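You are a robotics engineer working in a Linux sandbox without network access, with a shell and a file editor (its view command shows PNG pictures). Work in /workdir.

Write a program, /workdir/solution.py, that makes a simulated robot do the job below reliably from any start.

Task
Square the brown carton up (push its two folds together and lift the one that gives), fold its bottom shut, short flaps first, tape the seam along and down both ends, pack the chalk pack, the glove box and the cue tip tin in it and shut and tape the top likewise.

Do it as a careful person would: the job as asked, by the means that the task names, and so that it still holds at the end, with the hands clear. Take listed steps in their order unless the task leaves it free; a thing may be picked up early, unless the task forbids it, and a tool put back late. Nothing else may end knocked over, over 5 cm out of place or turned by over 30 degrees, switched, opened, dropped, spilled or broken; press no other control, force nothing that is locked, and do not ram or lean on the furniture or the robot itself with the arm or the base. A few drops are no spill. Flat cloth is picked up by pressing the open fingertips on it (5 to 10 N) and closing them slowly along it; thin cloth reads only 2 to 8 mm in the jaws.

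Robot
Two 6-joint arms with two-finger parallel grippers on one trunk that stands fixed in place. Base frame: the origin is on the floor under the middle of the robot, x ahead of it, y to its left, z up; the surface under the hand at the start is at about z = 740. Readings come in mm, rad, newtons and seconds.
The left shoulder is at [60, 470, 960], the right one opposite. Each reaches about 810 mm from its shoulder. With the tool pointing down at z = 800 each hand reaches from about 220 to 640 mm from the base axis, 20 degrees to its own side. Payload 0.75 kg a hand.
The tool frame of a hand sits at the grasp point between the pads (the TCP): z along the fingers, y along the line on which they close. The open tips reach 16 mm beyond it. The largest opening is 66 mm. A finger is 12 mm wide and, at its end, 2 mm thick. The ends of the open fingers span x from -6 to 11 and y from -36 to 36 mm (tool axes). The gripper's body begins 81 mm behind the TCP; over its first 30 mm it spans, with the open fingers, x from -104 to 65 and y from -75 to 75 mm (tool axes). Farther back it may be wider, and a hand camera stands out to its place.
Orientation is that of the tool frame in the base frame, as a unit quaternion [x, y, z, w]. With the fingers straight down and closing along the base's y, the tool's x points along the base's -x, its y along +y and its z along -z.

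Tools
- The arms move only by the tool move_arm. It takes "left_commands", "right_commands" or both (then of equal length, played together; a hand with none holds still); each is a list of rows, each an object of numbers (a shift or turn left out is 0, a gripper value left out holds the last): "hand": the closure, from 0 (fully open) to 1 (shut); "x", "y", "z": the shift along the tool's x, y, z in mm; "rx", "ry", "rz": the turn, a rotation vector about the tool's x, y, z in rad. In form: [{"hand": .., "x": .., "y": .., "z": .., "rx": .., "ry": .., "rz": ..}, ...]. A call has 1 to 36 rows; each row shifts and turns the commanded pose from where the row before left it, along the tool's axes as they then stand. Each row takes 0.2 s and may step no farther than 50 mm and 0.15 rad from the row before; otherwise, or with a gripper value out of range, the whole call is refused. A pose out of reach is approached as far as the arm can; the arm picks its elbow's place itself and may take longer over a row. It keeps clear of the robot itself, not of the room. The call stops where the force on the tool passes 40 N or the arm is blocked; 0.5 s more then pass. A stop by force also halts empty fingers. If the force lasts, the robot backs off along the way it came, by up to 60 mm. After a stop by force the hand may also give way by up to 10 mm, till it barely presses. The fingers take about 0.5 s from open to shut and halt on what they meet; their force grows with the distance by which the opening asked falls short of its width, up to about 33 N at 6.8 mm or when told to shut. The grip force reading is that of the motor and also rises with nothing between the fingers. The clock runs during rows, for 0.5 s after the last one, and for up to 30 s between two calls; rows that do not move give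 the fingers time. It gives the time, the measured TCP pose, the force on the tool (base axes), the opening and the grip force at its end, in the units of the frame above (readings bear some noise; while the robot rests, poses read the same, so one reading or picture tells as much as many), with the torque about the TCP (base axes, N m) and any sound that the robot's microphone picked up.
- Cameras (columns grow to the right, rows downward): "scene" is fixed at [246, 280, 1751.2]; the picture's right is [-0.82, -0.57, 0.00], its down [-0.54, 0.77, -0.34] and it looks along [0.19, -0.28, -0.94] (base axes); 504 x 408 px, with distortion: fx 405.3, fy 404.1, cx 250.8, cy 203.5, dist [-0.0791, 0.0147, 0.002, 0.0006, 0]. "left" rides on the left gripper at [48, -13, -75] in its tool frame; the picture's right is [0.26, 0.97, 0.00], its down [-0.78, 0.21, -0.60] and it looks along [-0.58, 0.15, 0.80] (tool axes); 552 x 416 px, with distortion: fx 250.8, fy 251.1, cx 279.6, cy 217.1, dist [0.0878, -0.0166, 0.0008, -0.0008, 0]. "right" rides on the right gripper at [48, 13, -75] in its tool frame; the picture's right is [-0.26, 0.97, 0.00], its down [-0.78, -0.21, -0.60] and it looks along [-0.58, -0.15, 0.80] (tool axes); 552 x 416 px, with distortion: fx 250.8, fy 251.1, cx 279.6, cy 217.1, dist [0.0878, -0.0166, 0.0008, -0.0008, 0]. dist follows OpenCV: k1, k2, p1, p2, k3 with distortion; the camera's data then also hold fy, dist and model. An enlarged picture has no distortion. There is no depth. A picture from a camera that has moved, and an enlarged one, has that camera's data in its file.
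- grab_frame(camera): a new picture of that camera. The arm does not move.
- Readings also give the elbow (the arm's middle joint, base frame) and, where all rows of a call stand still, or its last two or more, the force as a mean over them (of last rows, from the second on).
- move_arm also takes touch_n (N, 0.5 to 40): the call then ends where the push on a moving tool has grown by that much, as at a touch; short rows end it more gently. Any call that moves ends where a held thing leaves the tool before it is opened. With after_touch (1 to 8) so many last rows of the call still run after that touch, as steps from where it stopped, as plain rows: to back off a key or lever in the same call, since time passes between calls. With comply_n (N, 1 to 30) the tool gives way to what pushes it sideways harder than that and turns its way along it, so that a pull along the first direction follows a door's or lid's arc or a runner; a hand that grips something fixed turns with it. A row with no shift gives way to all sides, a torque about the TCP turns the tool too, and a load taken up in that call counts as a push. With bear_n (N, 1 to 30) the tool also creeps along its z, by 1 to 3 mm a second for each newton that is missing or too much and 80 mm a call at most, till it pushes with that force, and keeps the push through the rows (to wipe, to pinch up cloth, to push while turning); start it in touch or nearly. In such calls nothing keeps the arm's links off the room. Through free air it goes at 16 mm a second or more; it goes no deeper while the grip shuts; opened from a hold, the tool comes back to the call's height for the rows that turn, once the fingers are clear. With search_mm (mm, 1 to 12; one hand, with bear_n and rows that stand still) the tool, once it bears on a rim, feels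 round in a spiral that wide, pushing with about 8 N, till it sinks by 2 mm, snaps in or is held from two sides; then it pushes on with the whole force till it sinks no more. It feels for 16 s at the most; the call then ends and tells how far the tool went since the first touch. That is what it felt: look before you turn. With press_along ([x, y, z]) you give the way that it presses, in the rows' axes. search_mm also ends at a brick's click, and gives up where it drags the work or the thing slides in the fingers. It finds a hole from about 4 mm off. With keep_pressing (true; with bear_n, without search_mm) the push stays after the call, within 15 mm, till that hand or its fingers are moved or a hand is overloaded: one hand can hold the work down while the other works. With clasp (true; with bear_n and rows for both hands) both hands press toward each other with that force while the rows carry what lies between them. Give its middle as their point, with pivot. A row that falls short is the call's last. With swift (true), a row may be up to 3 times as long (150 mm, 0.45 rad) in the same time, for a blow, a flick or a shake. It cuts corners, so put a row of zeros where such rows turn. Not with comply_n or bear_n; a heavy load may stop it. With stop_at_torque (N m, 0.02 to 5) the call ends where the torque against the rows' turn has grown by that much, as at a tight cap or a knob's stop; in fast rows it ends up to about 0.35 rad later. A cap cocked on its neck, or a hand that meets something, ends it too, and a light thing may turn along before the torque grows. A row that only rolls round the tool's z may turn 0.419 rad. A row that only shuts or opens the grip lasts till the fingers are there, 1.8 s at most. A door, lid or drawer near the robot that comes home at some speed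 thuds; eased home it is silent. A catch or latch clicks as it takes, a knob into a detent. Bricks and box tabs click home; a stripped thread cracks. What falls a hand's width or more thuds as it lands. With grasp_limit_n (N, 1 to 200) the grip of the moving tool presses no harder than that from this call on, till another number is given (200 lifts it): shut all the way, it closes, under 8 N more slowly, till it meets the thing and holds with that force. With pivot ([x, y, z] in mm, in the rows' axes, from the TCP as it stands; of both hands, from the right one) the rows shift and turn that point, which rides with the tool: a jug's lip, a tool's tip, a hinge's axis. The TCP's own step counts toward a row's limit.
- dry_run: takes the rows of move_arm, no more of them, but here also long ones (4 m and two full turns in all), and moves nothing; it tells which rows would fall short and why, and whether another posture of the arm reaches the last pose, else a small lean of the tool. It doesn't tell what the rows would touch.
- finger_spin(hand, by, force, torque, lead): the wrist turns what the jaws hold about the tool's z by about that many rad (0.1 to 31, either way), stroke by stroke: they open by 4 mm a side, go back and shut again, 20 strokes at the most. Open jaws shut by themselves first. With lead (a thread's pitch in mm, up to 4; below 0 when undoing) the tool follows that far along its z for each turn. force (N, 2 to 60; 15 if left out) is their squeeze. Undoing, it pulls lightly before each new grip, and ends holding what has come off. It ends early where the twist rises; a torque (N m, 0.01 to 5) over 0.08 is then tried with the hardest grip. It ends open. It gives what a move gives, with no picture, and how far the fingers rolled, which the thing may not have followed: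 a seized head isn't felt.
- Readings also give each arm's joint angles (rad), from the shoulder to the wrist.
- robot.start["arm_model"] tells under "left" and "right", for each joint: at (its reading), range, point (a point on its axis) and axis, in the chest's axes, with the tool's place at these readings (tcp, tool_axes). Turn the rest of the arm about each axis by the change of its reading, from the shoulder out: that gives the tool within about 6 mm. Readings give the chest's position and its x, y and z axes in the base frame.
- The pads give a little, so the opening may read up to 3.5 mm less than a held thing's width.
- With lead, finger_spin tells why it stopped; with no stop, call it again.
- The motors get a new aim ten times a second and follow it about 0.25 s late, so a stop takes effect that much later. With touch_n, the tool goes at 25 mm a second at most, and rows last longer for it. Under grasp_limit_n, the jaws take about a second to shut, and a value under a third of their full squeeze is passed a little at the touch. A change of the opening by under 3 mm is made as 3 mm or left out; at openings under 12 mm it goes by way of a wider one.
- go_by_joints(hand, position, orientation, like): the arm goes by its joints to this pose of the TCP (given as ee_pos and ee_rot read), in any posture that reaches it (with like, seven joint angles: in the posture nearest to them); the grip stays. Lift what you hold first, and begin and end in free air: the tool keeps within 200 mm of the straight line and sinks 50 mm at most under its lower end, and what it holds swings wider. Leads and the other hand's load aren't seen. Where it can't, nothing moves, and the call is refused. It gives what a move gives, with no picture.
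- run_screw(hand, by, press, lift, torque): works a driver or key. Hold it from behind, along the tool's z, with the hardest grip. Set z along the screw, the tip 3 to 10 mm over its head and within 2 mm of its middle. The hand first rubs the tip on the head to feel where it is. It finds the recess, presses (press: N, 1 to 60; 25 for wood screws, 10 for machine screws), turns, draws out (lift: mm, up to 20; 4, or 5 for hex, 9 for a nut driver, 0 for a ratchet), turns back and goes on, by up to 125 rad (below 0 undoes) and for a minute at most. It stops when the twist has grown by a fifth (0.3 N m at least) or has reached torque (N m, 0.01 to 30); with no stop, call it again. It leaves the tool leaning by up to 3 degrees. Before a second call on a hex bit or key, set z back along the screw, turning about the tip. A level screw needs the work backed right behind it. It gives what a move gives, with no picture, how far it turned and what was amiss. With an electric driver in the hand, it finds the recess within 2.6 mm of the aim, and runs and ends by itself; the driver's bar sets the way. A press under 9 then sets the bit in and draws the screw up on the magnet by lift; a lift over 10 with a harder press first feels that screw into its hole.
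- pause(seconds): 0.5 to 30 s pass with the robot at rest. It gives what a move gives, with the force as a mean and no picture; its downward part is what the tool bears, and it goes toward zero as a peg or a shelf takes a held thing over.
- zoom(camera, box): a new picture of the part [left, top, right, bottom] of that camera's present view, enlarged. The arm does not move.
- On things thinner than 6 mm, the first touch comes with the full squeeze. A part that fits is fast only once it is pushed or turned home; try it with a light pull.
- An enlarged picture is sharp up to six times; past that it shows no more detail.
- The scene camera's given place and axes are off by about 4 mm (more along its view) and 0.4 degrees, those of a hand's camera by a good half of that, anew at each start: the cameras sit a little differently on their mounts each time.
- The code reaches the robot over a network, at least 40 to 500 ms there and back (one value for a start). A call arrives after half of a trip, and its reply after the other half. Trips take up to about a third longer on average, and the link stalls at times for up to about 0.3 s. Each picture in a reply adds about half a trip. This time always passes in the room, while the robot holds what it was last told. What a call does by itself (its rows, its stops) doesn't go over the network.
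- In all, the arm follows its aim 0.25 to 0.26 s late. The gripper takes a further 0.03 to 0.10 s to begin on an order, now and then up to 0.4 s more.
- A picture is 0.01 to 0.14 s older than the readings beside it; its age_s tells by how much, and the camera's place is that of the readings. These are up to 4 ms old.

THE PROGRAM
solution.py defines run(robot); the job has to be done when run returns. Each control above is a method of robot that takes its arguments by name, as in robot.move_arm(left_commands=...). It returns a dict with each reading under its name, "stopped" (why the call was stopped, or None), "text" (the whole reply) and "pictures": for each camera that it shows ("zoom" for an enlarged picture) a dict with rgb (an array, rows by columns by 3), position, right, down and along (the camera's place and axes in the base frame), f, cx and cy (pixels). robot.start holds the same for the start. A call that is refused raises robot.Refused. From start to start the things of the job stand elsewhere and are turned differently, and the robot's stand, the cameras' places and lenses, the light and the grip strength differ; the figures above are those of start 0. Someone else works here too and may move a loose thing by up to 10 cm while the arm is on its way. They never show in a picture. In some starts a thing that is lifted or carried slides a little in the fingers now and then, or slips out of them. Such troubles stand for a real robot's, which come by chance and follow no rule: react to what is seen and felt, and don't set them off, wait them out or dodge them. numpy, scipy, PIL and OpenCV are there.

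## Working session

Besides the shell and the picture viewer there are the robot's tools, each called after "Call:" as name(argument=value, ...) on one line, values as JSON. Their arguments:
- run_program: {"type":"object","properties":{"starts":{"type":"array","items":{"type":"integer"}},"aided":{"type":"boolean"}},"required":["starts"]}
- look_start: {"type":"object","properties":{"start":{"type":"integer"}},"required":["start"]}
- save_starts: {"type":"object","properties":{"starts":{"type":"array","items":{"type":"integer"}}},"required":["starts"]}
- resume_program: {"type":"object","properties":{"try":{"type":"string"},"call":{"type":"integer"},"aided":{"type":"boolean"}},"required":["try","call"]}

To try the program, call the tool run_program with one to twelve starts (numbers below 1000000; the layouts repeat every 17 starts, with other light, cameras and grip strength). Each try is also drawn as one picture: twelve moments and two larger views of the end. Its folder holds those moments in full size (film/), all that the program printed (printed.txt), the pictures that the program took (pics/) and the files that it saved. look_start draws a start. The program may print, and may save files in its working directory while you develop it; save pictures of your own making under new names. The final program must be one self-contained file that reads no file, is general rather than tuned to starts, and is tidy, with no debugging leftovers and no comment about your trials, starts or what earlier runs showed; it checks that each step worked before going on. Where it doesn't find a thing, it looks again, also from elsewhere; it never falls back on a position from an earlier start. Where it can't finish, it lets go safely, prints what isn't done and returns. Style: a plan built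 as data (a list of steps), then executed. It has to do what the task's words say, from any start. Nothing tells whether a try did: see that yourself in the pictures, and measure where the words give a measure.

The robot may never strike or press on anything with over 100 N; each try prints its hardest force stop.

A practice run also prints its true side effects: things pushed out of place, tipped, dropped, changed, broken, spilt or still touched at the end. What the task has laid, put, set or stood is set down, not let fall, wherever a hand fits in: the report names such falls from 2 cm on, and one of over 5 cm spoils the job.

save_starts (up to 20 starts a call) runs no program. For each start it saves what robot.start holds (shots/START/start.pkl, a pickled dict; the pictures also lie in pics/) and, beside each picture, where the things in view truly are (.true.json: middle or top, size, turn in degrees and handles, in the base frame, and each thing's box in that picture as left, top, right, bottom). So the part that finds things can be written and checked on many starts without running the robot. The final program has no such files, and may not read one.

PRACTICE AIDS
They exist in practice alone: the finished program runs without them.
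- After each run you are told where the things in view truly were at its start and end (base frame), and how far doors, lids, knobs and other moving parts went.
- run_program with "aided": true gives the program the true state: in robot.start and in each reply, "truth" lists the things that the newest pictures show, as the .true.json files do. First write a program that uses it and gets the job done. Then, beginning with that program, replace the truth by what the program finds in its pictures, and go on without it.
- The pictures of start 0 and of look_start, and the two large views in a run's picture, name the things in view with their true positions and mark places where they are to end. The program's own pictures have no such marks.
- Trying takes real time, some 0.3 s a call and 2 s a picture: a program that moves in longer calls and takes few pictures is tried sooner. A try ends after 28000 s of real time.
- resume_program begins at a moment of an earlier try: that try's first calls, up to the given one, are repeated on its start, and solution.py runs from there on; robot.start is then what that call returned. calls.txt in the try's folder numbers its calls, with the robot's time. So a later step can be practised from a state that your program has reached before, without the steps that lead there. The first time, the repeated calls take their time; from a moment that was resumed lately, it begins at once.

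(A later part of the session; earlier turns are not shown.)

```bash
cd /workdir && cat src/p5_items.py src/p8_pack.py src/p9_plan.py; cat dev/wrap.py; cat tools/mk.sh tools/res.py tools/lg.sh tools/tp.sh
```

```text
# ---------------------------------------------------------------- loose things

ITEMS = (TIN, GLOVE, CHALK)
PACKING_POSE = np.array([400.0, -20, 0])
PACKING_TILT = 28
FLOOR = 2 * BOARD

Grasp = namedtuple("Grasp", "aim way tilt roll along")


def closure_for(opening):
    return max(0.0, 1 - opening / 66)


def body_of(name, pose):
    """A plain box round a loose thing."""
    size = KINDS[name].size
    return on_table(Boxes.of(drum((0, 0, 12), 25.5, 24, 4) if name == TIN else block((0, 0, size[2] / 2), size)), pose)


def grasp_on(name, pose, way, tilt, roll=0, along=0):
    """A grasp across a thing, the fingertips leaning along it in the direction `way`, the camera below."""
    ahead, size = heading(way), KINDS[name].size
    height = max(size[2] - 6, 23) + 28 * sin(abs(roll))
    p = np.array([pose[0], pose[1], TABLE + height]) + ahead * along
    R = turn(ahead * roll) @ frame(leaning(ahead, tilt), -ahead)
    return Grasp(Aim(p, R, grip=closure_for(size[1] + 16)), way, tilt, roll, along)


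def backed(aim, distance):
    return aim.but(-aim.R[:, 2] * distance)


def grasp_room(job, name, aim, carton):
    """How freely the left hand gets to a grasp and away: the least of joint margin and clearance."""
    arm = job.arms["left"]
    ease = arm.ease([backed(aim, 100), aim, aim.but(Z * 40), backed(aim.but(Z * 40), 70)])
    if ease < 0:
        return ease
    points = aim.p + HAND_POINTS @ aim.R.T
    sweep = np.vstack([points, points + Z * 40] + [points - aim.R[:, 2] * d for d in (15, 50, 100)])
    others = [body_of(other, job.things[other]) for other in ITEMS if other != name and other not in job.packed]
    return min([ease, room_left(points[4:], TABLE, max(630, aim.p[0] + 50)), carton.distance(sweep) - 6]
               + [other.distance(sweep) for other in others])


def ways_along(name, pose):
    return range(0, 360, 15) if name == TIN else (pose[2], pose[2] + 180)


def packing_grasp(job, name, pose, carton):
    """The grasp by which a thing lying there can go straight into the carton, or None."""
    grasps = [grasp_on(name, pose, way, PACKING_TILT, 0, 0 if name == TIN else 16) for way in ways_along(name, pose)]
    rooms = [min(grasp_room(job, name, g.aim, carton), 12) - abs(wrap(g.way + 50)) / 100 for g in grasps]
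    return grasps[int(np.argmax(rooms))] if max(rooms) > 3 else None


def shifting_grasp(job, name, pose, carton):
    """The plainest grasp that reaches a thing, or None."""
    reach = -(KINDS[name].size[0] / 2 - 26)
    grasps = [grasp_on(name, pose, way, tilt, roll, along) for way in ways_along(name, pose)
              for tilt in (10, 20, 30, 40, 50) for roll in ((0,) if name == TIN else (0, 8, -8, 16, -16, 24, -24))
              for along in {0, reach}]
    grasps.sort(key=lambda g: abs(g.tilt - 20) / 2 + abs(g.roll) - g.along / 2 + abs(wrap(g.way + 40)) / 20)
    for least in (5, 1):
        for grasp in grasps:
            if grasp_room(job, name, grasp.aim, carton) > least:
                return grasp
    return None


def holds(job, hand, width):
    return width - 7 < job.arms[hand].opening < width + 4


def pick_up(job, name, choose):
    """Takes a thing with the left hand after a last look from close by; gives the grasp, or None if there is none."""
    for _ in range(5):
        pose = job.things[name]
        grasp = choose(job, name, pose, job.carton.shape())
        if grasp is None:
            return None
        job.travel(left=backed(grasp.aim, 100))
        seen = find_thing(job.views(grasp.aim.p, 130, ["left"]), name, pose)
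        if seen is None:
            job.locate([name], "left")
            continue
        seen[2] = pose[2] + wrap(seen[2] - pose[2], 180)
        job.things[name] = seen
        if norm(seen - pose) > 10:
            continue
        grasp = grasp_on(name, seen, grasp.way + seen[2] - pose[2], *grasp[2:])
        job.move((25, 8), 1, left=[backed(grasp.aim, 35), grasp.aim])
        job.grip("left", 1, grasp_limit_n=25)
        if holds(job, "left", KINDS[name].size[1]):
            job.arms["left"].weight = 0.6
            job.arms["left"].carried = (body_of(name, seen).corners().reshape(-1, 3) - grasp.aim.p) @ grasp.aim.R
            job.held["left"] = name
            lifted = grasp.aim.but(Z * 40, grip=1)
            job.move((10, 20), left=[lifted, backed(lifted, 70)])
            if holds(job, "left", KINDS[name].size[1]):
                return grasp
        release(job, "left", 66)
        job.withdraw()
        job.locate([name], "left")
    raise Setback(f"the {name} could not be taken")


def release(job, hand, opening):
    arm = job.arms[hand]
    job.held.pop(hand, None)
    arm.weight, arm.carried = 0.0, np.zeros((0, 3))
    job.grip(hand, closure_for(opening))


def in_the_way(job, name, pose):
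    """Whether a thing lies where the carton is to be squared, turned and packed."""
    corners = body_of(name, pose).corners().reshape(-1, 3)
    near_fold = job.carton.stance == LYING and any(abs(a) < 110 and b < 175 for a, b in map(job.carton.local, corners))
    return near_fold or ((corners[:, 0] < 600) & (corners[:, 1] < 165)).any()


def open_carton():
    return Carton(UPRIGHT, PACKING_POSE, flaps=(-35, 0, -35, 0)).shape()


def lies_ready(job, name, pose):
    return not in_the_way(job, name, pose) and packing_grasp(job, name, pose, open_carton()) is not None


def free_spot(job, name, grasp):
    """The nearest handy place for a thing held so, and the aim that sets it down there."""
    others = [body_of(other, job.things[other]) for other in ITEMS if other != name and other not in job.packed]
    spots = [np.array([x, y, way]) for x in range(310, 531, 30) for y in range(220, 431, 30) for way in (-60, -30, 0, -90)]
    spots.sort(key=lambda s: norm(s[:2] - job.things[name][:2]) + abs(wrap(s[2] - grasp.way)))
    for gap in (45, 25):
        for spot in spots:
            corners = body_of(name, spot).corners().reshape(-1, 3)
            outline = np.vstack([corners, (corners + np.roll(corners, 2, 0)) / 2, (corners + np.roll(corners, 4, 0)) / 2])
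            if all(other.distance(outline) > gap for other in others) and lies_ready(job, name, spot):
                aim = grasp_on(name, spot, spot[2], grasp.tilt, 0, grasp.along).aim.but(Z * 20 * sin(abs(grasp.roll)), grip=1)
                if grasp_room(job, name, aim, job.carton.shape()) > 3:
                    return spot.astype(float), aim
    raise Setback(f"there is no room to put the {name} aside")


def put_aside(job, name):
    """Moves a thing to a handy place; False if it cannot be grasped where it lies."""
    grasp = pick_up(job, name, shifting_grasp)
    if grasp is None:
        return False
    spot, aim = free_spot(job, name, grasp)
    job.travel(left=backed(aim.but(Z * 40), 70))
    job.move((20, 10, 4), 1, left=[aim.but(Z * 40), aim.but(Z * 10), aim.but(-Z * 3)])
    release(job, "left", KINDS[name].size[1] + 16)
    job.move((10, 25), left=[backed(aim.but(grip=None), 35), backed(aim.but(grip=None), 100)])
    job.things[name] = spot
    return True


def clear_work_area(job):
    """Puts aside the things that lie in the way or out of easy reach."""
    for _ in range(6):
        job.locate(ITEMS, "left")
        awkward = [name for name in ITEMS if not lies_ready(job, name, job.things[name])]
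        if not awkward:
            return
        awkward.sort(key=lambda name: norm(job.things[name][:2] - shoulder("left")[:2]))
        if not any(put_aside(job, name) for name in awkward):
            raise Setback("out of reach: " + ", ".join(awkward))
    raise Setback("the work area does not get clear")


# ---------------------------------------------------------------- packing

def stowing(c, grasp, along, rise):
    """The aim that holds a thing across the carton, that far along it and that high over its floor."""
    left = c.axes[1]
    return Aim(c.point(along, -35, grasp.aim.p[2] + FLOOR + rise), frame(leaning(-left, grasp.tilt), left))


def seen_inside(job, names):
    """Which of the things show on the carton's floor from above."""
    c, found = job.carton, set()
    for along, across in ((-20, 40), (-70, 10), (40, 10)):
        job.travel(left=gaze("left", c.point(along, across, c.crease + 260), c.point(0, 0, TABLE)).but(grip=0))
        view = job.view("left")
        for name in names:
            kind = KINDS[name]
            spots = view.blobs(kind.colour, TABLE + FLOOR + kind.size[2], 0.25 * kind.size[1] ** 2)
            if any((np.abs(c.local(p)) < [LENGTH / 2 - 8, WIDTH / 2 - 8]).all() for p in spots):
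                found.add(name)
        if found == set(names):
            break
    return found


def pack(job, name, entry, place):
    """Lowers a thing in at one spot along the carton, slides it to its place, nudging others aside, and sets it down."""
    swing(job, PACKING_POSE, 30)
    job.carton = facing(job.carton, X)
    if name in job.offered and seen_inside(job, [name]):
        job.packed.append(name)
        return
    job.locate([name], "left")
    if not lies_ready(job, name, job.things[name]):
        make_ready(job, name)
    grasp = pick_up(job, name, packing_grasp)
    if grasp is None:
        raise Setback(f"the {name} cannot be grasped where it lies")
    job.offered.add(name)
    c = job.approach_carton(lambda c: {"left": stowing(c, grasp, 0, 190)})
    if not holds(job, "left", KINDS[name].size[1]):
        raise Setback(f"the {name} has slipped out of the hand")
    job.move((20, 10, 10, 5, 3), 1, left=[stowing(c, grasp, along, rise) for along, rise in
                                          ((0, 65), (entry, 60), (entry, 6), (place, 5), (place, -3))])
    if job.arms["left"].error()[2] > 17:
        raise Setback(f"the {name} does not get down to the floor")
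    release(job, "left", KINDS[name].size[1] + 10)
    job.move((8, 12, 25), left=[stowing(c, grasp, along, rise) for along, rise in ((place, 45), (0, 70), (0, 190))])
    missing = set(job.packed + [name]) - seen_inside(job, job.packed + [name])
    if missing:
        raise Setback("not to be seen in the carton: " + ", ".join(missing))
    job.packed.append(name)


# ---------------------------------------------------------------- the plan

Step = namedtuple("Step", "title action arguments")

PLAN = [Step(title, action, arguments) for title, action, *arguments in (
    ("learn how the arms and cameras are misread", calibrate),
    ("clear the work area", clear_work_area),
    ("square the carton up", square),
    ("stand it bottom up", tumble, onto_its_top, Carton(INVERTED, FOLDING_POSE)),
    ("fold the bottom's short flaps", fold_short_flaps, 155),
    ("fold the bottom's long flaps", fold_long_flaps),
    ("tape the bottom", tape_seam),
    ("stand it on its bottom", tumble, onto_its_bottom, Carton(UPRIGHT, PACKING_POSE)),
    ("spread the top's long flaps", spread_long_flaps),
    ("pack the chalk pack", pack, CHALK, -28, -28),
    ("pack the glove box", pack, GLOVE, 29, -20),
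    ("pack the cue tip tin", pack, TIN, 32, 32),
    ("fold the top's short flaps", fold_short_flaps, 148),
    ("fold the top's long flaps", fold_long_flaps),
    ("tape the top", tape_seam),
    ("take the hands clear", Job.look_out),
)]
ATTEMPTS = 4


def succeeds(job, title, action, *arguments):
    try:
        action(job, *arguments)
        return True
    except (Setback, job.robot.Refused, ValueError) as trouble:
        print(f"Setback while trying to {title}: {trouble}")
        return False


def let_go(job):
    """Backs the hands out and lays down whatever they still hold."""
    for title, action in (("back out", Job.withdraw), ("set a thing down", set_down), ("put the tape gun back", return_gun)):
        any(succeeds(job, title, action) for _ in range(2))


def carry_out(job, step):
    for _ in range(ATTEMPTS):
        if succeeds(job, step.title, step.action, *step.arguments):
            return True
        let_go(job)
    return False


def run(robot):
    job = Job(robot)
    for i, step in enumerate(PLAN):
        if not carry_out(job, step):
            succeeds(job, PLAN[-1].title, PLAN[-1].action)
            print("Not done: " + "; ".join(later.title for later in PLAN[i:]))
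            return
    print("The carton is packed and taped.")

# ======================= dev wrapper
import pickle, base64, io, time, zlib, traceback
np.set_printoptions(precision=1, suppress=True, linewidth=220)
_log=open('log.txt','a'); T={}; J=[None]; NC=[0]
def print(*a): _log.write(' '.join(str(x) for x in a)+'\n'); _log.flush()
class Proxy:
    def __init__(s,r): s._r=r; s.start=r.start; s.Refused=r.Refused; s.t=r.start.get('clock',0); s.last=r.start
    def __getattr__(s,n):
        f=getattr(s._r,n)
        def g(**k):
            r=f(**k); NC[0]+=1; s.t=r.get('clock',s.t)
            if 'left_ee_pos' in r: s.last=r
            if r.get('truth'):
                for t in r['truth']: T[t['name']]=dict(t,n=NC[0])
            for key in r:
                if ('sound' in key or 'heard' in key) and r[key]: print('  SOUND',key,s.t,str(r[key])[:100])
            if r.get('stopped'): print('  STOP',s.t,r['stopped'][:250])
            return r
        return g
class _P(pickle.Pickler):
    def persistent_id(s,o):
        if isinstance(o,Proxy): return 'robot'
        if isinstance(o,View): return 'none'
        if isinstance(o,type) and globals().get(o.__name__) is o: return 'c'+o.__name__
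class _U(pickle.Unpickler):
    def persistent_load(s,i): return s.robot if i=='robot' else None if i=='none' else globals()[i[1:]]
def dump(job,i):
    b=io.BytesIO(); _P(b).dump(job); open('states.txt','a').write(f'{i} {NC[0]} {job.robot.t} {base64.b64encode(zlib.compress(b.getvalue())).decode()}\n')
def tstate():
    s=''; c=T.get('brown carton'); n=max([t['n'] for t in T.values()]+[0])
    for k,t in sorted(T.items(),key=lambda v:v[0].split()[::-1]):
        if 'now' in t and t['n']>=n-3 and abs(t['now'])>0.9:
            w=k.split()[2:]; s+=f" {''.join(x[0] if x!='bottom' else 'B' for x in w[:-1])}{'W' if w[-1]=='wall' else ''}={t['now']:.0f}"
    return s
def tpose(c):
    n=max([t['n'] for t in T.values()]+[0]); g=lambda k:T[k] if k in T and T[k]['n']>=n-3 else None
    f=g('brown carton')
    if not f: return None
    if c.stance==LYING: return np.array([*f['centre'][:2],c.pose[2]+wrap(f['yaw']+90-c.pose[2],180)])
    yaw=c.pose[2]+wrap(f['yaw']-c.pose[2],180); w=heading(yaw+90); p=np.array(f['centre'],float); p=p+w*76.75*np.sign((c.point(0,0,0)-p)@w)
    return np.array([p[0],p[1],yaw])
def show(tag,hands=SIDE):
    j=J[0]
    for h in hands:
        a=j.arms[h]; print(f"  {tag} t={j.robot.t:.0f} {h[0]} aim{a.aim.p} err{a.error()} re{angle_between(a.pose()[1],a.aim.R):.1f} F{np.array(j.robot.last[h+'_ft_force'])} op{a.opening}")
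def snap(tag,target=None,radius=200):
    j=J[0]; j.views(j.carton_middle() if target is None else target,radius,()); t=tpose(j.carton)
    print(f'  {tag} t={j.robot.t:.0f} #{NC[0]}',None if t is None else t,'tilt',T.get('brown carton',{}).get('tilt'),tstate())
_refine=refine; LASTFIT=[None]
def refine(*a,**k): LASTFIT[0]=_refine(*a,**k); return LASTFIT[0]
def fs(): f=LASTFIT[0]; return f'n{f.edges} s{f.share:.2f} d{f.doubt[:3].max():.1f}' if f else ''
_find_carton=find_carton
def find_carton(views,e):
    c=_find_carton(views,e); x=LASTFIT[0].x; t=tpose(e.given(x))
    print(f'  carton #{NC[0]}',x,fs(),'' if c else 'REJECT','err',None if t is None else x[:3]-t,tstate()); return c
_find_thing=find_thing
def find_thing(views,name,*a,**k):
    LASTFIT[0]=None; x=_find_thing(views,name,*a,**k); t=T.get('red tape gun' if name==GUN else name)
    print(f'  {name} #{NC[0]}',x,fs(),'err',None if x is None or t is None else np.r_[x[:2]-t['centre'][:2],wrap(x[2]-t['yaw'],KINDS[name].period or 1e-6)],'' if x is not None else t and t['centre']); return x
_fit_trims=fit_trims
def fit_trims(views,m,c):
    r=_fit_trims(views,m,c); t=tpose(c); print('  trims',len(views),f'res {r[2]:.2f}','err',None if t is None else r[0]-t,r[1]['left'][6:],r[1]['right'][6:]); return r
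import json
_view=Job.view
def view(s,camera,box=None):
    v=_view(s,camera,box); open('views.txt','a').write(json.dumps([NC[0],camera,np.median(s.greys[camera] or [np.full(3,135.)],0).tolist(),None if v.joints is None else v.joints.tolist(),v.C.tolist(),v.R.tolist()])+'\n'); return v
Job.view=view
FIRST,LAST=0,99
def run(robot):
    px=Proxy(robot); first=0
    if robot.start.get('clock',0)>0:
        first,NC[0],_,b=RESUME; u=_U(io.BytesIO(zlib.decompress(base64.b64decode(b)))); u.robot=px; job=u.load(); job.view('scene')
    else: job=Job(px)
    J[0]=job
    for i,step in list(enumerate(PLAN))[first:LAST+1]:
        dump(job,i); print(f'== {i} {step.title} t={px.t:.0f} #{NC[0]}')
        try: ok=carry_out(job,step) if RETRY else step.action(job,*step.arguments) or True
        except Exception: print(traceback.format_exc()[-700:]); return
        if not ok: print('GAVE UP'); give_up(job); return
    dump(job,i+1); print(f'== end t={px.t:.0f} #{NC[0]}')
RETRY=False
#!/bin/bash
# mk.sh [python lines appended]
cd /workdir; cat src/p*.py dev/wrap.py dev/resume.py > solution.py; for l in "$@"; do if [ -f "$l" ]; then cat "$l"; else echo "$l"; fi >> solution.py; done; python3 -c "import ast;ast.parse(open('solution.py').read())"
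import sys,glob
d=glob.glob(f'/workdir/runs/{sys.argv[1]}*')[0]; n=int(sys.argv[2])
L=[l.split() for l in open(d+'/states.txt') if int(l.split()[0])==n][-1]
open('/workdir/dev/resume.py','w').write(f'RESUME=({n},{L[1]},{L[2]},{L[3]!r})\n')
print(d,'call',L[1],'t',L[2],[l.strip()[:60] for l in open(d+'/calls.txt') if l.split()[0]==L[1]])
#!/bin/bash
# lg.sh [grep pattern] [width] : logs of the last run call
cd /workdir; n=$(ls runs | tail -1 | cut -c1-3); date +%T
for d in runs/${n}_*; do echo "--- $d"; grep -E "${1:-.}" $d/log.txt | sed -E 's/ +/ /g; s/\[ /[/g; s/\. / /g; s/\.\]/]/g' | cut -c1-${2:-170}; done
cd /workdir; tools/lg.sh "SOUND|err|gun|Setb" 170 | sed 's/| model.*//; s/ c \[.* op/ op/; s/bB=90 fB=90 lB=90 rB=90//; s/bW=93 lW=87 rW=87//'; cd runs/$(ls runs | tail -1)/pics; python3 /workdir/tools/mos.py /tmp/m1.png 4 $(ls *zoom.png | tail -${1:-8}); python3 -c "
import cv2; i=cv2.imread('/tmp/m1.png'); cv2.imwrite('/tmp/m1.png',cv2.resize((255*(i/255.)**0.7).astype('uint8'),None,fx=.75,fy=.75,interpolation=3))"
```

```bash
cd /workdir && cat src/p6_carton.py
```

```text
# ---------------------------------------------------------------- squaring and turning the carton

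FOLDING_POSE = np.array([410.0, -30, 90])
TAPING_POSE = np.array([385.0, -65, 20])


def both(poses):
    """Turns a list of {hand: aim} into {hand: list of aims}."""
    return {hand: [pose[hand] for pose in poses] for hand in poses[0]}


def stopper(c, across, height, lean=24, push=ZERO):
    """The left fingertips, which stop the fold that stays on the table."""
    ahead, left = c.axes
    stretch = np.interp(norm(c.point(0, LENGTH / 2, 960) - shoulder("left")), [500, 560, 680], [-14, 0, 20])
    R = turn(-left * stretch) @ frame(leaning(-left, lean), -ahead)
    return Aim(c.point(0, across, TABLE + height), R, push, 1, np.array([0, -2, 16.0]))


def lifter(c, skew, push=ZERO):
    """The right fingers, a little apart: the lower tip meets the flat fold, later the corner nests between both."""
    ahead, left = c.axes
    lean, opening = np.interp(skew, [20, 85, 95, 135], [25, 40, 40, 22]), 24
    top = opening * min(1 / cos(lean), cos(lean) + sin(lean) * cos(skew) / sin(max(skew, 1)))
    nested = np.clip((skew - 20) / 50, 0, 1)
    at = np.array([2, opening / 2 - top * cos(lean), 16 - top * sin(lean) * nested])
    fold = c.point(0, -LENGTH / 2 - WIDTH * cos(skew), TABLE + BOARD + WIDTH * sin(skew))
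    outside = (Z - left * (1 + cos(skew))) * BOARD * nested
    return Aim(fold + outside, frame(leaning(left, lean), -ahead), push, closure_for(opening), at)


def squeeze(c, skew, rise=0.0, effort=1.0):
    """Both hands pushing the folds together along the carton's diagonal."""
    left = c.axes[1]
    line = unit(stopper(c, 110, BOARD).p - lifter(c, skew).p) * np.interp(skew, [10, 20, 45, 70], [15, 12, 7, 5]) * effort
    return {"left": stopper(c, 110, 0, 24 + skew / 5, -left * (line @ left) * min(1, (100 - skew) / 30) - Z),
            "right": lifter(c, skew, line - Z * np.interp(skew, [45, 88], [0, 11])).but(Z * rise)}


def spare_span(job):
    """How much farther apart the two hands are than they should be."""
    left, right = job.arms.values()
    return norm(left.aim.p + left.error() - right.aim.p - right.error()) - norm(left.aim.p - right.aim.p)


def pop_open(job, height):
    """Pushes the folds together, the free one at the seam between its two layers, and lifts it; True if it gives."""
    c = job.approach_carton(lambda c: {"left": stopper(c, 122, 60), "right": lifter(c, c.skew).but(Z * 55 - c.axes[1] * 15)})
    left, arm = c.axes[1], job.arms["right"]
    aim, rise = lifter(c, c.skew).but(-left * 9), 0.0
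    if c.skew < 10:
        job.move((12, 4), 1, left=stopper(c, 120, 0), right=[aim, replace(aim, p=aim.p * [1, 1, 0] + Z * TABLE, push=-Z * 3)])
        wanted = arm.aim.p[2] + arm.error()[2] + height + WIDTH * (sin(c.skew) - sin(2))
        rise = wanted - aim.p[2]
        for near in (3, 6):
            job.move(3, 1, left=stopper(c, 118 - near, 0, push=-Z), right=aim.but(left * near + Z * rise))
            rise += wanted - arm.aim.p[2] - arm.error()[2]
    else:
        job.move(12, left=stopper(c, 120, 0), right=aim)
    job.move(4, 1, **both([squeeze(c, c.skew, rise, 0.2), squeeze(c, c.skew, rise)]))
    path = [squeeze(c, skew, rise) for skew in (c.skew, 6, 10, 15, 20, 30, 40) if skew >= c.skew]
    if spare_span(job) > -15:
        job.move(9, 1, **both(path))
        if abs(spare_span(job)) < 12:
            return True
        job.move(12, **both(path[::-1] + [squeeze(c, c.skew, rise, 0.1)]))
    job.withdraw()
    return False


def square(job):
    """Opens the flat carton and bends it past square, so that it springs back to square."""
    if abs(job.locate_carton().skew - 90) < 5:
        return
    if not any(pop_open(job, height) for height in (8, 10, 6.5, 9)):
        raise Setback("the fold does not give")
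    c = job.carton
    left = c.axes[1]
    job.move(9, **both([squeeze(c, skew) for skew in (50, 60, 70, 80, 88) if skew > min(c.skew, 85)]))
    job.move(25, left=[stopper(c, 125, 40, 40), stopper(c, 170, 150, 30), stopper(c, 220, 200, 20)])
    job.move(10, right=[lifter(c, skew, left * side - Z * down) for skew, side, down in
                        ((95, 3.5, 14), (105, 2.5, 12), (115, 1.5, 9), (125, 0.5, 7), (135, 0, 6))])
    job.wait(10)
    job.move((15, 15, 10, 15, 35), right=[lifter(c, skew, -Z * down) for skew, down in ((120, 3), (105, 2), (92, 0))]
             + [lifter(c, 88).but(Z * up - left * up) for up in (30, 80)])
    job.carton = replace(c, skew=90.0)
    if abs(job.locate_carton().skew - 90) > 5:
        raise Setback(f"the carton stands at {job.carton.skew:.0f} degrees")


@dataclass
class Tumble:
    """A turn of the carton about the line between two hands that clasp it."""
    start: np.ndarray
    end: np.ndarray
    half: float
    above: float
    roll: float
    angle: float
    tilts: tuple
    height: object

    def hands(self, t, gap=0.0, push=0.0, lift=0.0):
        x, y, yaw = self.start + (self.end - self.start) * t
        swivel = turn(Z * yaw)
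        R = swivel @ turn(Y * self.angle * t)
        middle = np.array([x, y, TABLE + self.height(t) + lift])
        return {hand: Aim(middle + R @ [0, s * (self.half + gap), self.above],
                          swivel @ turn(X * s * np.interp(t, [0, 0.5, 1], self.tilts))
                          @ turn(Y * (self.roll + self.angle * t)) @ frame(-s * Y, -Z),
                          -s * push * R[:, 1], 0.25, Z * 16) for hand, s in SIDE.items()}

    def hovers(self):
        return self.hands(0, 45, lift=50)

    def perform(self, job, push):
        job.move((25, 8, 8), **both([self.hands(0, 22), self.hands(0), self.hands(0, push=push)]))
        job.move(20, **both([self.hands(t, push=push, lift=12) for t in np.linspace(0, 1, int(abs(self.angle) / 7) + 1)]))
        job.move((5, 8, 10, 35), **both([self.hands(1, push=push, lift=-2), self.hands(1, lift=-2), self.hands(1, 25),
                                         self.hands(1, 70, lift=60)]))


def onto_its_top(c):
    return Tumble(c.pose, FOLDING_POSE - [0, 0, 90], LENGTH / 2 + BOARD, 15, 10, 90, (12, 6, 0),
                  lambda t: 127 * sin(90 * t) + 78.5 * cos(90 * t))


def onto_its_bottom(c):
    return Tumble(np.array([*c.pose[:2], wrap(c.pose[2], 180)]), PACKING_POSE, WIDTH / 2 + BOARD, -15, 190, -180, (22, 22, 25),
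                  lambda t: max(114 * sin(180 * t) + depth * cos(180 * t) for depth in (MIDDLE[INVERTED], -MIDDLE[UPRIGHT])))


def tumble(job, plan, result):
    """Clasps the carton between both hands and turns it over into the stance of `result`."""
    job.locate_carton()
    if job.carton.stance == result.stance:
        return
    plan(job.approach_carton(lambda c: plan(c).hovers())).perform(job, 5)
    job.carton = replace(result)
    job.locate_carton()


def swing_path(c, pose, side, sense):
    """The aims of a hand that pinches a long flap (side -1 or 1) and draws the carton round to a pose."""
    angle = c.flaps[1 + side]
    path = []
    for t in np.linspace(0, 1, int(abs(pose[2] - c.pose[2]) / 7) + 2):
        now = replace(c, pose=c.pose + (pose - c.pose) * t)
        ahead, left = now.axes
        up = Z * cos(angle) - left * side * sin(angle)
        path.append(Aim(now.point(0, side * (WIDTH + BOARD) / 2, c.crease) + up * 57, frame(-up, ahead * sense)))
    return path


def best_swing(job, c, pose):
    options = [(hand, target, swing_path(c, target, side, sense)) for hand in SIDE for side in (1, -1) for sense in (1, -1)
               for target in (np.array([*pose[:2], pose[2] + half]) for half in range(-720, 721, 180))
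               if abs(target[2] - c.pose[2]) < 130]

    def merit(option):
        hand, target, path = option
        ease = job.arms[hand].ease([backed(path[0], 55)] + path + [backed(path[-1], 55)])
        return min(ease, 10) - abs(target[2] - c.pose[2]) / 100

    return max(options, key=merit)


def swing(job, pose):
    """Draws the standing carton round to a pose by one of its long flaps."""
    for _ in range(3):
        c = job.locate_carton()
        if norm(c.pose[:2] - pose[:2]) < 10 and abs(wrap(c.pose[2] - pose[2], 180)) < 3.5:
            return

        def hovers(c):
            hand, _, path = best_swing(job, c, pose)
            return {hand: backed(path[0], 55).but(grip=0.3)}

        hand, target, path = best_swing(job, job.approach_carton(hovers), pose)
        job.move(15, **{hand: path[0]})
        job.grip(hand, 1, 3, grasp_limit_n=200)
        job.move(12, **{hand: [aim.but(Z * 2) for aim in path[1:]]})
        job.grip(hand, 0.3, 3)
        job.move(20, **{hand: backed(path[-1], 55)})
        job.carton = replace(job.carton, pose=target)
    raise Setback("the carton does not come round")


# ---------------------------------------------------------------- flaps

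def facing(c, direction):
    """The same carton with its heading reversed, if need be, so that it runs along a direction."""
    if c.axes[0] @ direction > 0:
        return c
    return replace(c, pose=np.array([*c.pose[:2], wrap(c.pose[2] + 180)]), flaps=c.flaps[2:] + c.flaps[:2])


def on_flap(crease, out, angle, radius, off):
    """A point off a flap's outer face, and that face's normal."""
    normal = out * cos(angle) + Z * sin(angle)
    return crease + radius * (Z * cos(angle) - out * sin(angle)) + normal * (BOARD / 2 + off), normal


def short_flap_tips(c, angles, radius=45, off=0, effort=1):
    ahead, left = c.axes
    aims = {}
    for (hand, s), angle in zip(SIDE.items(), np.broadcast_to(angles, 2)):
        out = ahead * s
        p, normal = on_flap(c.point(s * (LENGTH + BOARD) / 2, -3, c.crease - LONG_CREASE + SHORT_CREASE), out, angle, radius, off)
        R = frame(leaning(-out, np.interp(angle, [0, 90, 140], [50, 25, 1])), -out) @ turn(Z * 55 * s)
        push = -normal * effort * np.interp(angle, [0, 50, 130, 155], [0, 3, 4.5, 7])
        aims[hand] = Aim(p, R, push, 1, np.array([np.interp(angle, [0, 60], [5, -5]), 0, 16]))
    return aims


def fold_short_flaps(job):
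    """Bends both short flaps far into the carton, so that they spring back to level."""
    job.carton = facing(job.carton, Y)

    def start(c):
        return np.minimum([c.flaps[1], c.flaps[3]], 60) - 5

    c = job.approach_carton(lambda c: short_flap_tips(c, start(c), 55, 40))
    job.move(12, **both([short_flap_tips(c, angles) for angles in np.linspace(start(c), 155, 14)]))
    job.wait(5)
    job.move((15,) * 5 + (30,), **both([short_flap_tips(c, angle, effort=(angle - 80) / 100) for angle in np.linspace(145, 80, 5)]
                                       + [short_flap_tips(c, 45, 110, 60, 0)]))
    job.carton = replace(c, flaps=(c.flaps[0], 88, c.flaps[2], 88))
    if min(job.locate_carton().flaps[1::2]) < 68:
        raise Setback("a short flap still stands up")


def long_flap_tips(c, angles, radius=55, off=0, effort=1):
    aims = {}
    for (hand, s), angle in zip(SIDE.items(), np.broadcast_to(angles, 2)):
        out = c.axes[1] * s
        p, normal = on_flap(c.point(0, s * (WIDTH + BOARD) / 2, c.crease), out, angle, radius, off)
        R = frame(leaning(-out, np.interp(angle, [-30, 0, 90], [75, 65, 50])), -out)
        push = -normal * effort * np.interp(angle, [-30, 0, 50, 80, 92], [0, 1, 4, 6, 9])
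        aims[hand] = Aim(p, R, push, 0.5, np.array([np.interp(angle, [0, 40], [5, -5]), 0, 16]))
    return aims


def fold_long_flaps(job):
    """Presses both long flaps down flat, so that they stay well over and one hand can shut them."""
    job.carton = facing(job.carton, X)

    def start(c):
        return np.array([c.flaps[2], c.flaps[0]]) - 5

    c = job.approach_carton(lambda c: long_flap_tips(c, start(c), 60, 50))
    first = np.linspace(start(c), max(start(c).max(), 10), 4)
    job.move(10, **both([long_flap_tips(c, angles) for angles in [*first, *np.linspace(first[-1], 92, 10)]]))
    job.wait(8)
    job.move((15, 15, 15, 30), **both([long_flap_tips(c, angle, effort=(angle - 50) / 60) for angle in (80, 65, 50)]
                                      + [long_flap_tips(c, 50, 70, 60, 0)]))
    job.carton = replace(c, flaps=(50, 88, 50, 88))
    if min(job.locate_carton().flaps[0::2]) < 40:
        raise Setback("a long flap springs back too far")


def spreading_tips(c, angle, lift=0.0):
    aims = {}
    for hand, s in SIDE.items():
        out = c.axes[1] * s
        p, normal = on_flap(c.point(0, s * (WIDTH + BOARD) / 2, c.crease), out, angle, 50, -BOARD)
        push = normal * np.interp(angle, [-55, -20, 0], [4, 3, 0])
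        aims[hand] = Aim(p + Z * lift, frame(leaning(-out, 20), -out), push, 1, np.array([-6, 0, 14.0]))
    return aims


def spread_long_flaps(job):
    """Bends the long flaps outwards to make room for the hand."""
    job.carton = facing(job.carton, X)
    c = job.approach_carton(lambda c: spreading_tips(c, 16, 70))
    job.move((15, 8), **both([spreading_tips(c, angle) for angle in np.linspace(16, -58, 9)]))
    job.wait(5)
    job.move((12, 12, 25), **both([spreading_tips(c, -30), spreading_tips(c, -5), spreading_tips(c, -5, 80)]))
    job.carton = replace(c, flaps=(-30, c.flaps[1], -30, c.flaps[3]))
    if max(job.locate_carton().flaps[0::2]) > -20:
        raise Setback("a long flap does not stay spread")
```

```bash
cd /workdir && cat src/p7_tape.py; cat dev/x2.py dev/x3.py dev/x5.py dev/x6.py dev/x7.py dev/off.py
```

```text
# ---------------------------------------------------------------- the tape gun

HANDLE = np.array([-38.0, -17, GUN_MIDDLE - 2])
ROLLER = np.array([142.0, -51, GUN_MIDDLE])
HANDLE_WIDTH = 24

Mount = namedtuple("Mount", "axes origin")


def gun_grasp(pose):
    ahead = heading(pose[2])
    place = turn(Z * pose[2]) @ HANDLE + [pose[0], pose[1], TABLE]
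    return Aim(place, frame(leaning(ahead, 8), -ahead), grip=closure_for(50))


def mount_gun(job, mount):
    """Notes how the gun sits in the right hand's tool frame."""
    arm = job.arms["right"]
    job.held["right"], job.mount = GUN, mount
    arm.weight, arm.weight_at = 4.0, mount.origin + mount.axes @ [10, -5, GUN_MIDDLE]
    arm.carried = np.array([[-153, -17, 28], [154, -51, 4], [154, -51, 53], [36, 63, 4], [36, 63, 53], [90, 9, 4]]) \
        @ mount.axes.T + mount.origin


def slipped(mount, droop, slide):
    """The mount after the gun has turned and slid between the pads."""
    turning = turn(-Y * droop).T
    return Mount(turning @ mount.axes, turning @ mount.origin + turning @ mount.axes @ slide)


def holding_gun(job, roller, ahead, lean, push=ZERO):
    """The aim that has the roller there, rolling against `ahead` with the handle leaning that way."""
    down, right = leaning(ahead, lean), cross(ahead, Z)
    axes = np.column_stack([down, cross(right, down), right])
    return Aim(roller, axes @ job.mount.axes.T, push, 1, job.mount.origin + job.mount.axes @ ROLLER)


def take_gun(job):
    """Takes the tape gun by the front of its handle."""
    if "right" in job.held:
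        return
    for _ in range(4):
        job.locate([GUN], "right")
        pose = job.things[GUN]
        aim = gun_grasp(pose)
        job.travel(right=backed(aim, 130))
        seen = find_thing(job.views(aim.p, 200, ["right"]), GUN, pose)
        if seen is not None and norm(seen - pose) < 13:
            break
    else:
        raise Setback("the tape gun does not stay put")
    job.gun_home = pose if job.gun_home is None else job.gun_home
    job.move((25, 8), 1, right=[backed(aim, 45), aim])
    job.grip("right", 1, 5, grasp_limit_n=200)
    if not holds(job, "right", HANDLE_WIDTH):
        raise Setback("the tape gun's handle is not between the fingers")
    p, R = job.arms["right"].pose()
    mount_gun(job, slipped(Mount(R.T @ turn(Z * pose[2]), R.T @ ([pose[0], pose[1], TABLE] - p)), 20, ZERO))
    job.move((8, 20), right=[aim.but(Z * 90, grip=1), aim.but(Z * 220, grip=1)])


def measure_gun(job):
    """Shows the gun to the left camera to learn how it has settled in the grip."""
    shape, colour = Boxes.of(GUN_PARTS + TAPE_SPAN), KINDS[GUN].colour
    for way in (-45, -30, -55):
        ahead, roller = heading(way), np.array([470.0, -240, 1000])
        middle = roller + Z * 130
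        job.travel(right=holding_gun(job, roller, ahead, 0), left=gaze("left", middle - ahead * 330 + Z * 20, middle).but(grip=0))
        if not holds(job, "right", HANDLE_WIDTH):
            raise Setback("the tape gun has slipped out of the hand")
        p, R = job.arms["right"].pose()
        views = job.views(middle, 220, ["left"])
        for view in views:
            view.dusk = -1

        def build(x):
            mount = slipped(job.mount, x[0], np.array(x[1:]))
            return shape.placed(R @ mount.axes, p + R @ mount.origin)

        x, _ = climb(views, build, colour, np.zeros(4), (8, 4, 0, 0), 4)
        fit = refine(views, build, colour, x, (10, 2.5, 1.5, 2.5), spacing=6, nudge=0.8)
        if fit.edges >= 40 and fit.share > 0.6 and fit.doubt[0] < 1.2:
            mount_gun(job, slipped(job.mount, fit.x[0], fit.x[1:]))
            return
    raise Setback("the tape gun is not to be seen in the hand")


def return_gun(job):
    """Lays the tape gun down where it was taken; it turns level in the grip as its roller meets the table."""
    if "right" not in job.held:
        return
    home = job.gun_home
    aim = gun_grasp(home).but(grip=1)
    job.travel(right=aim.but(Z * 220))
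    job.move((20, 7), right=[aim.but(Z * 120), aim.but(Z * 20)])
    job.arms["right"].weight = 0.0
    job.move(4, 2, right=aim.but(-Z * 2))
    release(job, "right", 50)
    job.move((10, 25), right=[backed(aim.but(grip=None), 40), backed(aim.but(grip=None), 120)])
    job.locate([GUN], "right")
    if norm(job.things[GUN][:2] - home[:2]) > 25 or abs(wrap(job.things[GUN][2] - home[2])) > 15:
        raise Setback("the tape gun is not back in its place")
    job.gun_home = None


# ---------------------------------------------------------------- taping

# The roller's way: along the seam, over the shut flaps, the handle's lean and veer, and the push along and down.
OVER_THE_FAR_END = ((142, 70, 34, -8, 0, 0),)
ONTO_THE_FAR_END = ((142, 30, 30, -8, 0, 0), (140, -20, 22, -8, 0, 0), (136, -48, 14, -8, 0, 0), (126, -48, 14, -8, 0, 0),
                    (125.5, -48, 14, -8, -6, 0))
UP_AND_OVER = ((125.5, -48, 14, -8, -7, 0), (125.5, -28, 19, -8, -7, 0), (125.5, -8, 24, -8, -6, 0), (124, 6, 26, -7, -2, -1),
               (116, 17, 27, -5, 0, -1), (104, 15, 26, -3, 0, 0), (99, 12, 26, -2, -1, 9), (55, 12, 24, 0, -1, 10))
ALONG_THE_SEAM = ((-70, 12, 47, 3, -1, 9),)
ROUND_THE_NEAR_EDGE = ((-104, 12, 50, 4, -1, 8), (-118, 9, 50, 5, 0, 6), (-127, 4, 50, 7, 0, 3), (-133, 0, 54, 16, 0, 0),
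                       (-133, -6, 69, 16, 0, 0), (-126, -10, 70, 16, 6, 0))
DOWN_AND_CUT = ((-126, -46, 70, 16, 6, 0), (-126, -46, 45, 10, 5, 0), (-131, -46, 29, 6, 4, 0))
CLEAR_OF_THE_END = ((-145, -42, 32, 6, 0, 0), (-155, -20, 34, 6, 0, 0), (-155, 60, 34, 6, 0, 0))


def roller_aims(job, c, way):
    return [holding_gun(job, c.point(along, 0, c.crease + BOARD / 2 + height), heading(c.pose[2] + veer), lean,
                        c.axes[0] * forth - Z * down) for along, height, lean, veer, forth, down in way]


def straddle(c, height, down=0.0, forth=0.0):
    """The open left fingers, one on each long flap."""
    way = heading(c.pose[2] - 40)
    return Aim(c.point(-32, 0, c.crease + BOARD / 2 + height), frame(leaning(way, 45), way), c.axes[0] * forth - Z * down, 0,
               np.array([-5, 0, 16.0]))


def steadier(c, height, down=0.0, forth=0.0):
    """The shut left fingers, on the seam behind the gun."""
    way = heading(c.pose[2] - 100)
    return Aim(c.point(50, 0, c.crease + BOARD / 2 + height), frame(leaning(way, 40), -way), c.axes[0] * forth - Z * down, 1,
               np.array([5, 0, 16.0]))


def roll(job, c, way, holder=None, step=6):
    """Runs the roller along a way while the left hand holds the carton against it."""
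    aims = roller_aims(job, c, way)
    left = {"left": [holder(c, 0, 19, -0.5 * aim.push @ c.axes[0]) for aim in aims]} if holder else {}
    job.move(step, right=aims, **left)


def feel(job, normal):
    """With the roller on a face of the carton, corrects where it is thought to sit in the hand."""
    arm = job.arms["right"]
    miss = arm.error() @ normal
    if abs(miss) > 18 or norm(arm.error()) > 28:
        raise Setback("the roller does not meet the carton where it should")
    mount_gun(job, Mount(job.mount.axes, job.mount.origin - arm.aim.R.T @ normal * miss))


def lay_tape(job):
    """Shuts the long flaps with the left hand and runs the gun up the far end, along the seam and down the near end."""
    job.carton = facing(job.carton, X)
    c = job.approach_carton(lambda c: {"left": straddle(c, 85), "right": roller_aims(job, c, OVER_THE_FAR_END)[0]})
    ahead, left = c.axes
    job.move((15, 7), left=[straddle(c, 50), straddle(c, 20, 9), straddle(c, 0, 18)])
    if job.arms["left"].error()[2] > 8:
        raise Setback("the long flaps do not shut")
    job.carton = replace(c, flaps=(90, 90, 90, 90))
    job.sounds = ""
    roll(job, c, ONTO_THE_FAR_END, straddle, (20, 15, 12, 5))
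    feel(job, ahead)
    roll(job, c, UP_AND_OVER, straddle)
    feel(job, Z)
    job.move((8, 10, 20, 30), left=[straddle(c, 0), straddle(c, 18), straddle(c, 50).but(left * 90),
                                    steadier(c, 90).but(left * 110 - ahead * 30)])
    roll(job, c, ALONG_THE_SEAM, step=8)
    feel(job, Z)
    job.move((30, 20, 6), left=[steadier(c, 70).but(left * 70), steadier(c, 15), steadier(c, 0), steadier(c, 0, 19)])
    roll(job, c, ROUND_THE_NEAR_EDGE, steadier)
    roll(job, c, DOWN_AND_CUT, steadier)
    roll(job, c, CLEAR_OF_THE_END, steadier, (6, 12, 20))
    job.move((8, 25), left=[steadier(c, 0), steadier(c, 90).but(left * 60)])
    if "snap" not in job.sounds:
        job.move(15, right=roller_aims(job, c, PULLING_OFF))


def taped_share(view, spots, left, normal):
    """The share of spots on a face's middle line that look more orange, on both sides of it, than the card beside them."""
    if unit(view.C - spots.mean(0)) @ normal < 0.25:
        return 0.0
    rgb = view.sample(view.project(spots[:, None] + np.array([-60, -50, 50, 60, -5, 5])[:, None] * left))
    orange = np.log(rgb[..., 0] / rgb[..., 2])
    return np.mean(orange[:, 4:].min(1) > np.median(orange[:, :4]) + 0.2)


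def untaped_parts(job):
    """Looks at the seam and at both ends; names those where the tape does not lie."""
    job.carton = c = facing(job.locate_carton(), X)
    ahead, left = c.axes
    parts = {"seam": (np.array([c.point(along, 0, c.crease + BOARD / 2) for along in range(-95, 96, 10)]), Z)}
    for name, s in (("near end", -1), ("far end", 1)):
        parts[name] = np.array([c.point(s * (LENGTH / 2 + BOARD), 0, c.crease - depth) for depth in range(10, 35, 4)]), s * ahead
    for rise, out in ((130, 100), (200, 140), (90, 120)):
        job.travel(left=gaze("left", c.point(115 + out, 200, c.crease + rise), c.point(100, 0, c.crease)).but(grip=0),
                   right=gaze("right", c.point(-115 - out, -70, c.crease + rise + 80), c.point(-80, 0, c.crease)).but(grip=0))
        views = job.views(job.carton_middle(), 200, SIDE)
        parts = {name: (spots, normal) for name, (spots, normal) in parts.items()
                 if max(taped_share(view, spots, left, normal) for view in views) < 0.85}
        if not parts:
            break
    return list(parts)


def tape_seam(job):
    """Takes the gun, lays one strip, puts the gun back and inspects the strip."""
    if not job.strip_laid:
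        if min(job.carton.flaps[0::2]) < 80:
            swing(job, TAPING_POSE, 14)
        take_gun(job)
        measure_gun(job)
        lay_tape(job)
        job.strip_laid = True
    return_gun(job)
    missing = untaped_parts(job)
    job.strip_laid = False
    if missing:
        raise Setback("no tape on the " + " and the ".join(missing))
_grip=Job.grip
def grip(s,hand,closure,*a,**k):
    if closure==1: show('pre',[hand])
    _grip(s,hand,closure,*a,**k)
    if closure==1: print('  gripped',s.arms[hand].opening)
Job.grip=grip
_wait=Job.wait
def wait(s,t): show('w'); snap('w'); _wait(s,t)
Job.wait=wait
_move=Job.move
VERB=set()
def move(s,*a,**k):
    _move(s,*a,**k)
    import inspect
    f=inspect.stack()[1].function
    if f in VERB: show(f,[h for h in SIDE if h in k]); snap(f)
Job.move=move
def gtruth(tag):
    j=J[0]; g=T['red tape gun']; p,R=j.arms['right'].pose()
    c=R.T@(np.array(g['centre'])-p); h=R.T@(np.array(g['handles'][0])-p); d=c-h
    dl=np.degrees(np.arctan2(d[2],-d[0]))+1.4; sw=np.degrees(np.arcsin(d[1]/np.linalg.norm(d)))-10.5
    G=np.array([[-cos(dl),0,sin(dl)],[0,1,0],[-sin(dl),0,-cos(dl)]]).T@turn(Z*sw); m=j.mount
    print(f'  {tag} gun true droop {dl:.1f} swing {sw:.1f} c',c,'roller',c+G@[142,-51,0],'| model droop',round(np.degrees(np.arctan2(m.axes[2,0],-m.axes[0,0])),1),'c',m.origin+m.axes@[0,0,28.5],'roller',m.origin+m.axes@ROLLER,'op',j.arms['right'].opening)
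_mg=measure_gun
def measure_gun(job): _mg(job); print('  fit',LASTFIT[0].x,fs(),LASTFIT[0].doubt); gtruth('measured')
def exp(job):
    swing(job,TAPING_POSE) if 0 else None
    take_gun(job); measure_gun(job)
_mv=Job.move
def move(s,*a,**k):
    _mv(s,*a,**k)
    import inspect
    f=inspect.stack()[1].function
    if f in VERB:
        show(f,[h for h in SIDE if h in k]); snap(f,radius=190)
        if 'right' in k and 'right' in s.held and T['red tape gun']['n']>=NC[0]-1: gtruth('  ')
Job.move=move
VERB={'roll','return_gun'}
PLAN+=[Step('gun',exp,()),Step('tape',lay_tape,()),Step('back',return_gun,())]
VERB=set()
_roll=roll
def steps(job,c,way,holder=steadier,pic=True):
    for w in way:
        _roll(job,c,[w],holder,6); a=job.arms['right']; e=a.error()
        print(w,'err',np.array([e@c.axes[0],e@c.axes[1],e[2]]),'rot',np.degrees(Rotation.from_matrix(a.pose()[1]@a.aim.R.T).as_rotvec())@np.array([*c.axes,Z]).T,np.degrees(a.q).round())
        if pic:
            job.views(c.point(-120,0,c.crease-25),90,()); 
            if T['red tape gun']['n']>=NC[0]-1: gtruth('')
ROUND_THE_NEAR_EDGE=tuple(w[:2]+(min(w[2],66),)+w[3:] for w in ROUND_THE_NEAR_EDGE)
DOWN_AND_CUT=tuple(w[:2]+(min(w[2],66),)+w[3:] for w in DOWN_AND_CUT)
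def roll(job,c,way,holder=None,step=6):
    if way in (DOWN_AND_CUT,CLEAR_OF_THE_END): return steps(job,c,way)
    _roll(job,c,way[:-1] or way,holder,step); steps(job,c,way[-1:],holder)
LAST=9
import pickle,json,glob,time,sys,base64,zlib,io
exec(''.join(open(f).read() for f in sorted(glob.glob('/workdir/src/p*.py'))))
np.set_printoptions(precision=2,suppress=True,linewidth=200)
def loadpic(f):
    d=json.load(open(f[:-4]+'.json')); d={k:(np.array(v) if isinstance(v,list) else v) for k,v in d.items()}
    d['rgb']=cv2.imread(f)[...,::-1].copy(); return d
class _U(pickle.Unpickler):
    def persistent_load(s,i): return None if i in('robot','none') else globals()[i[1:]]
def state(run,n):
    L=[l.split() for l in open(f'/workdir/runs/{run}/states.txt') if int(l.split()[0])==n][-1]
    return _U(io.BytesIO(zlib.decompress(base64.b64decode(L[3])))).load()
def getviews(run,calls=None):
    out={}
    L=open(f'/workdir/runs/{run}/views.txt').readlines(); F=sorted(glob.glob(f'/workdir/runs/{run}/pics/*.png'),key=lambda g:int(g.split('/')[-1].split('_')[0]))[-len(L):]
    for l,f in zip(L,F):
        n,cam,white,q,C,R=json.loads(l)
        if calls is not None and n not in calls: continue
        v=View(cam,loadpic(f),np.array(white),None if q is None else np.array(q)); v.C,v.R=np.array(C),np.array(R); out[n]=v
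    return out
def draw(v,shapes,colour=None,size=None):
    im=np.clip(v.rgb[...,::-1]*140,0,255).astype(np.uint8).copy()
    for sh in shapes:
        for b in v.project(sh.corners()): cv2.polylines(im,[np.round(cv2.convexHull(b.astype(np.float32))*8).astype(np.int32)],True,(255,255,0),1,cv2.LINE_AA,3)
    if colour is not None:
        m=v.vote(colour); im[m>0.5]=im[m>0.5]//2+np.array([0,0,127],np.uint8)
    return cv2.resize(im,size or (504,400))
def sheet(ims,n=3):
    ims=list(ims)
    while len(ims)%n: ims.append(np.zeros_like(ims[0]))
    cv2.imwrite('/tmp/m1.png',np.vstack([np.hstack(ims[i:i+n]) for i in range(0,len(ims),n)]))
```

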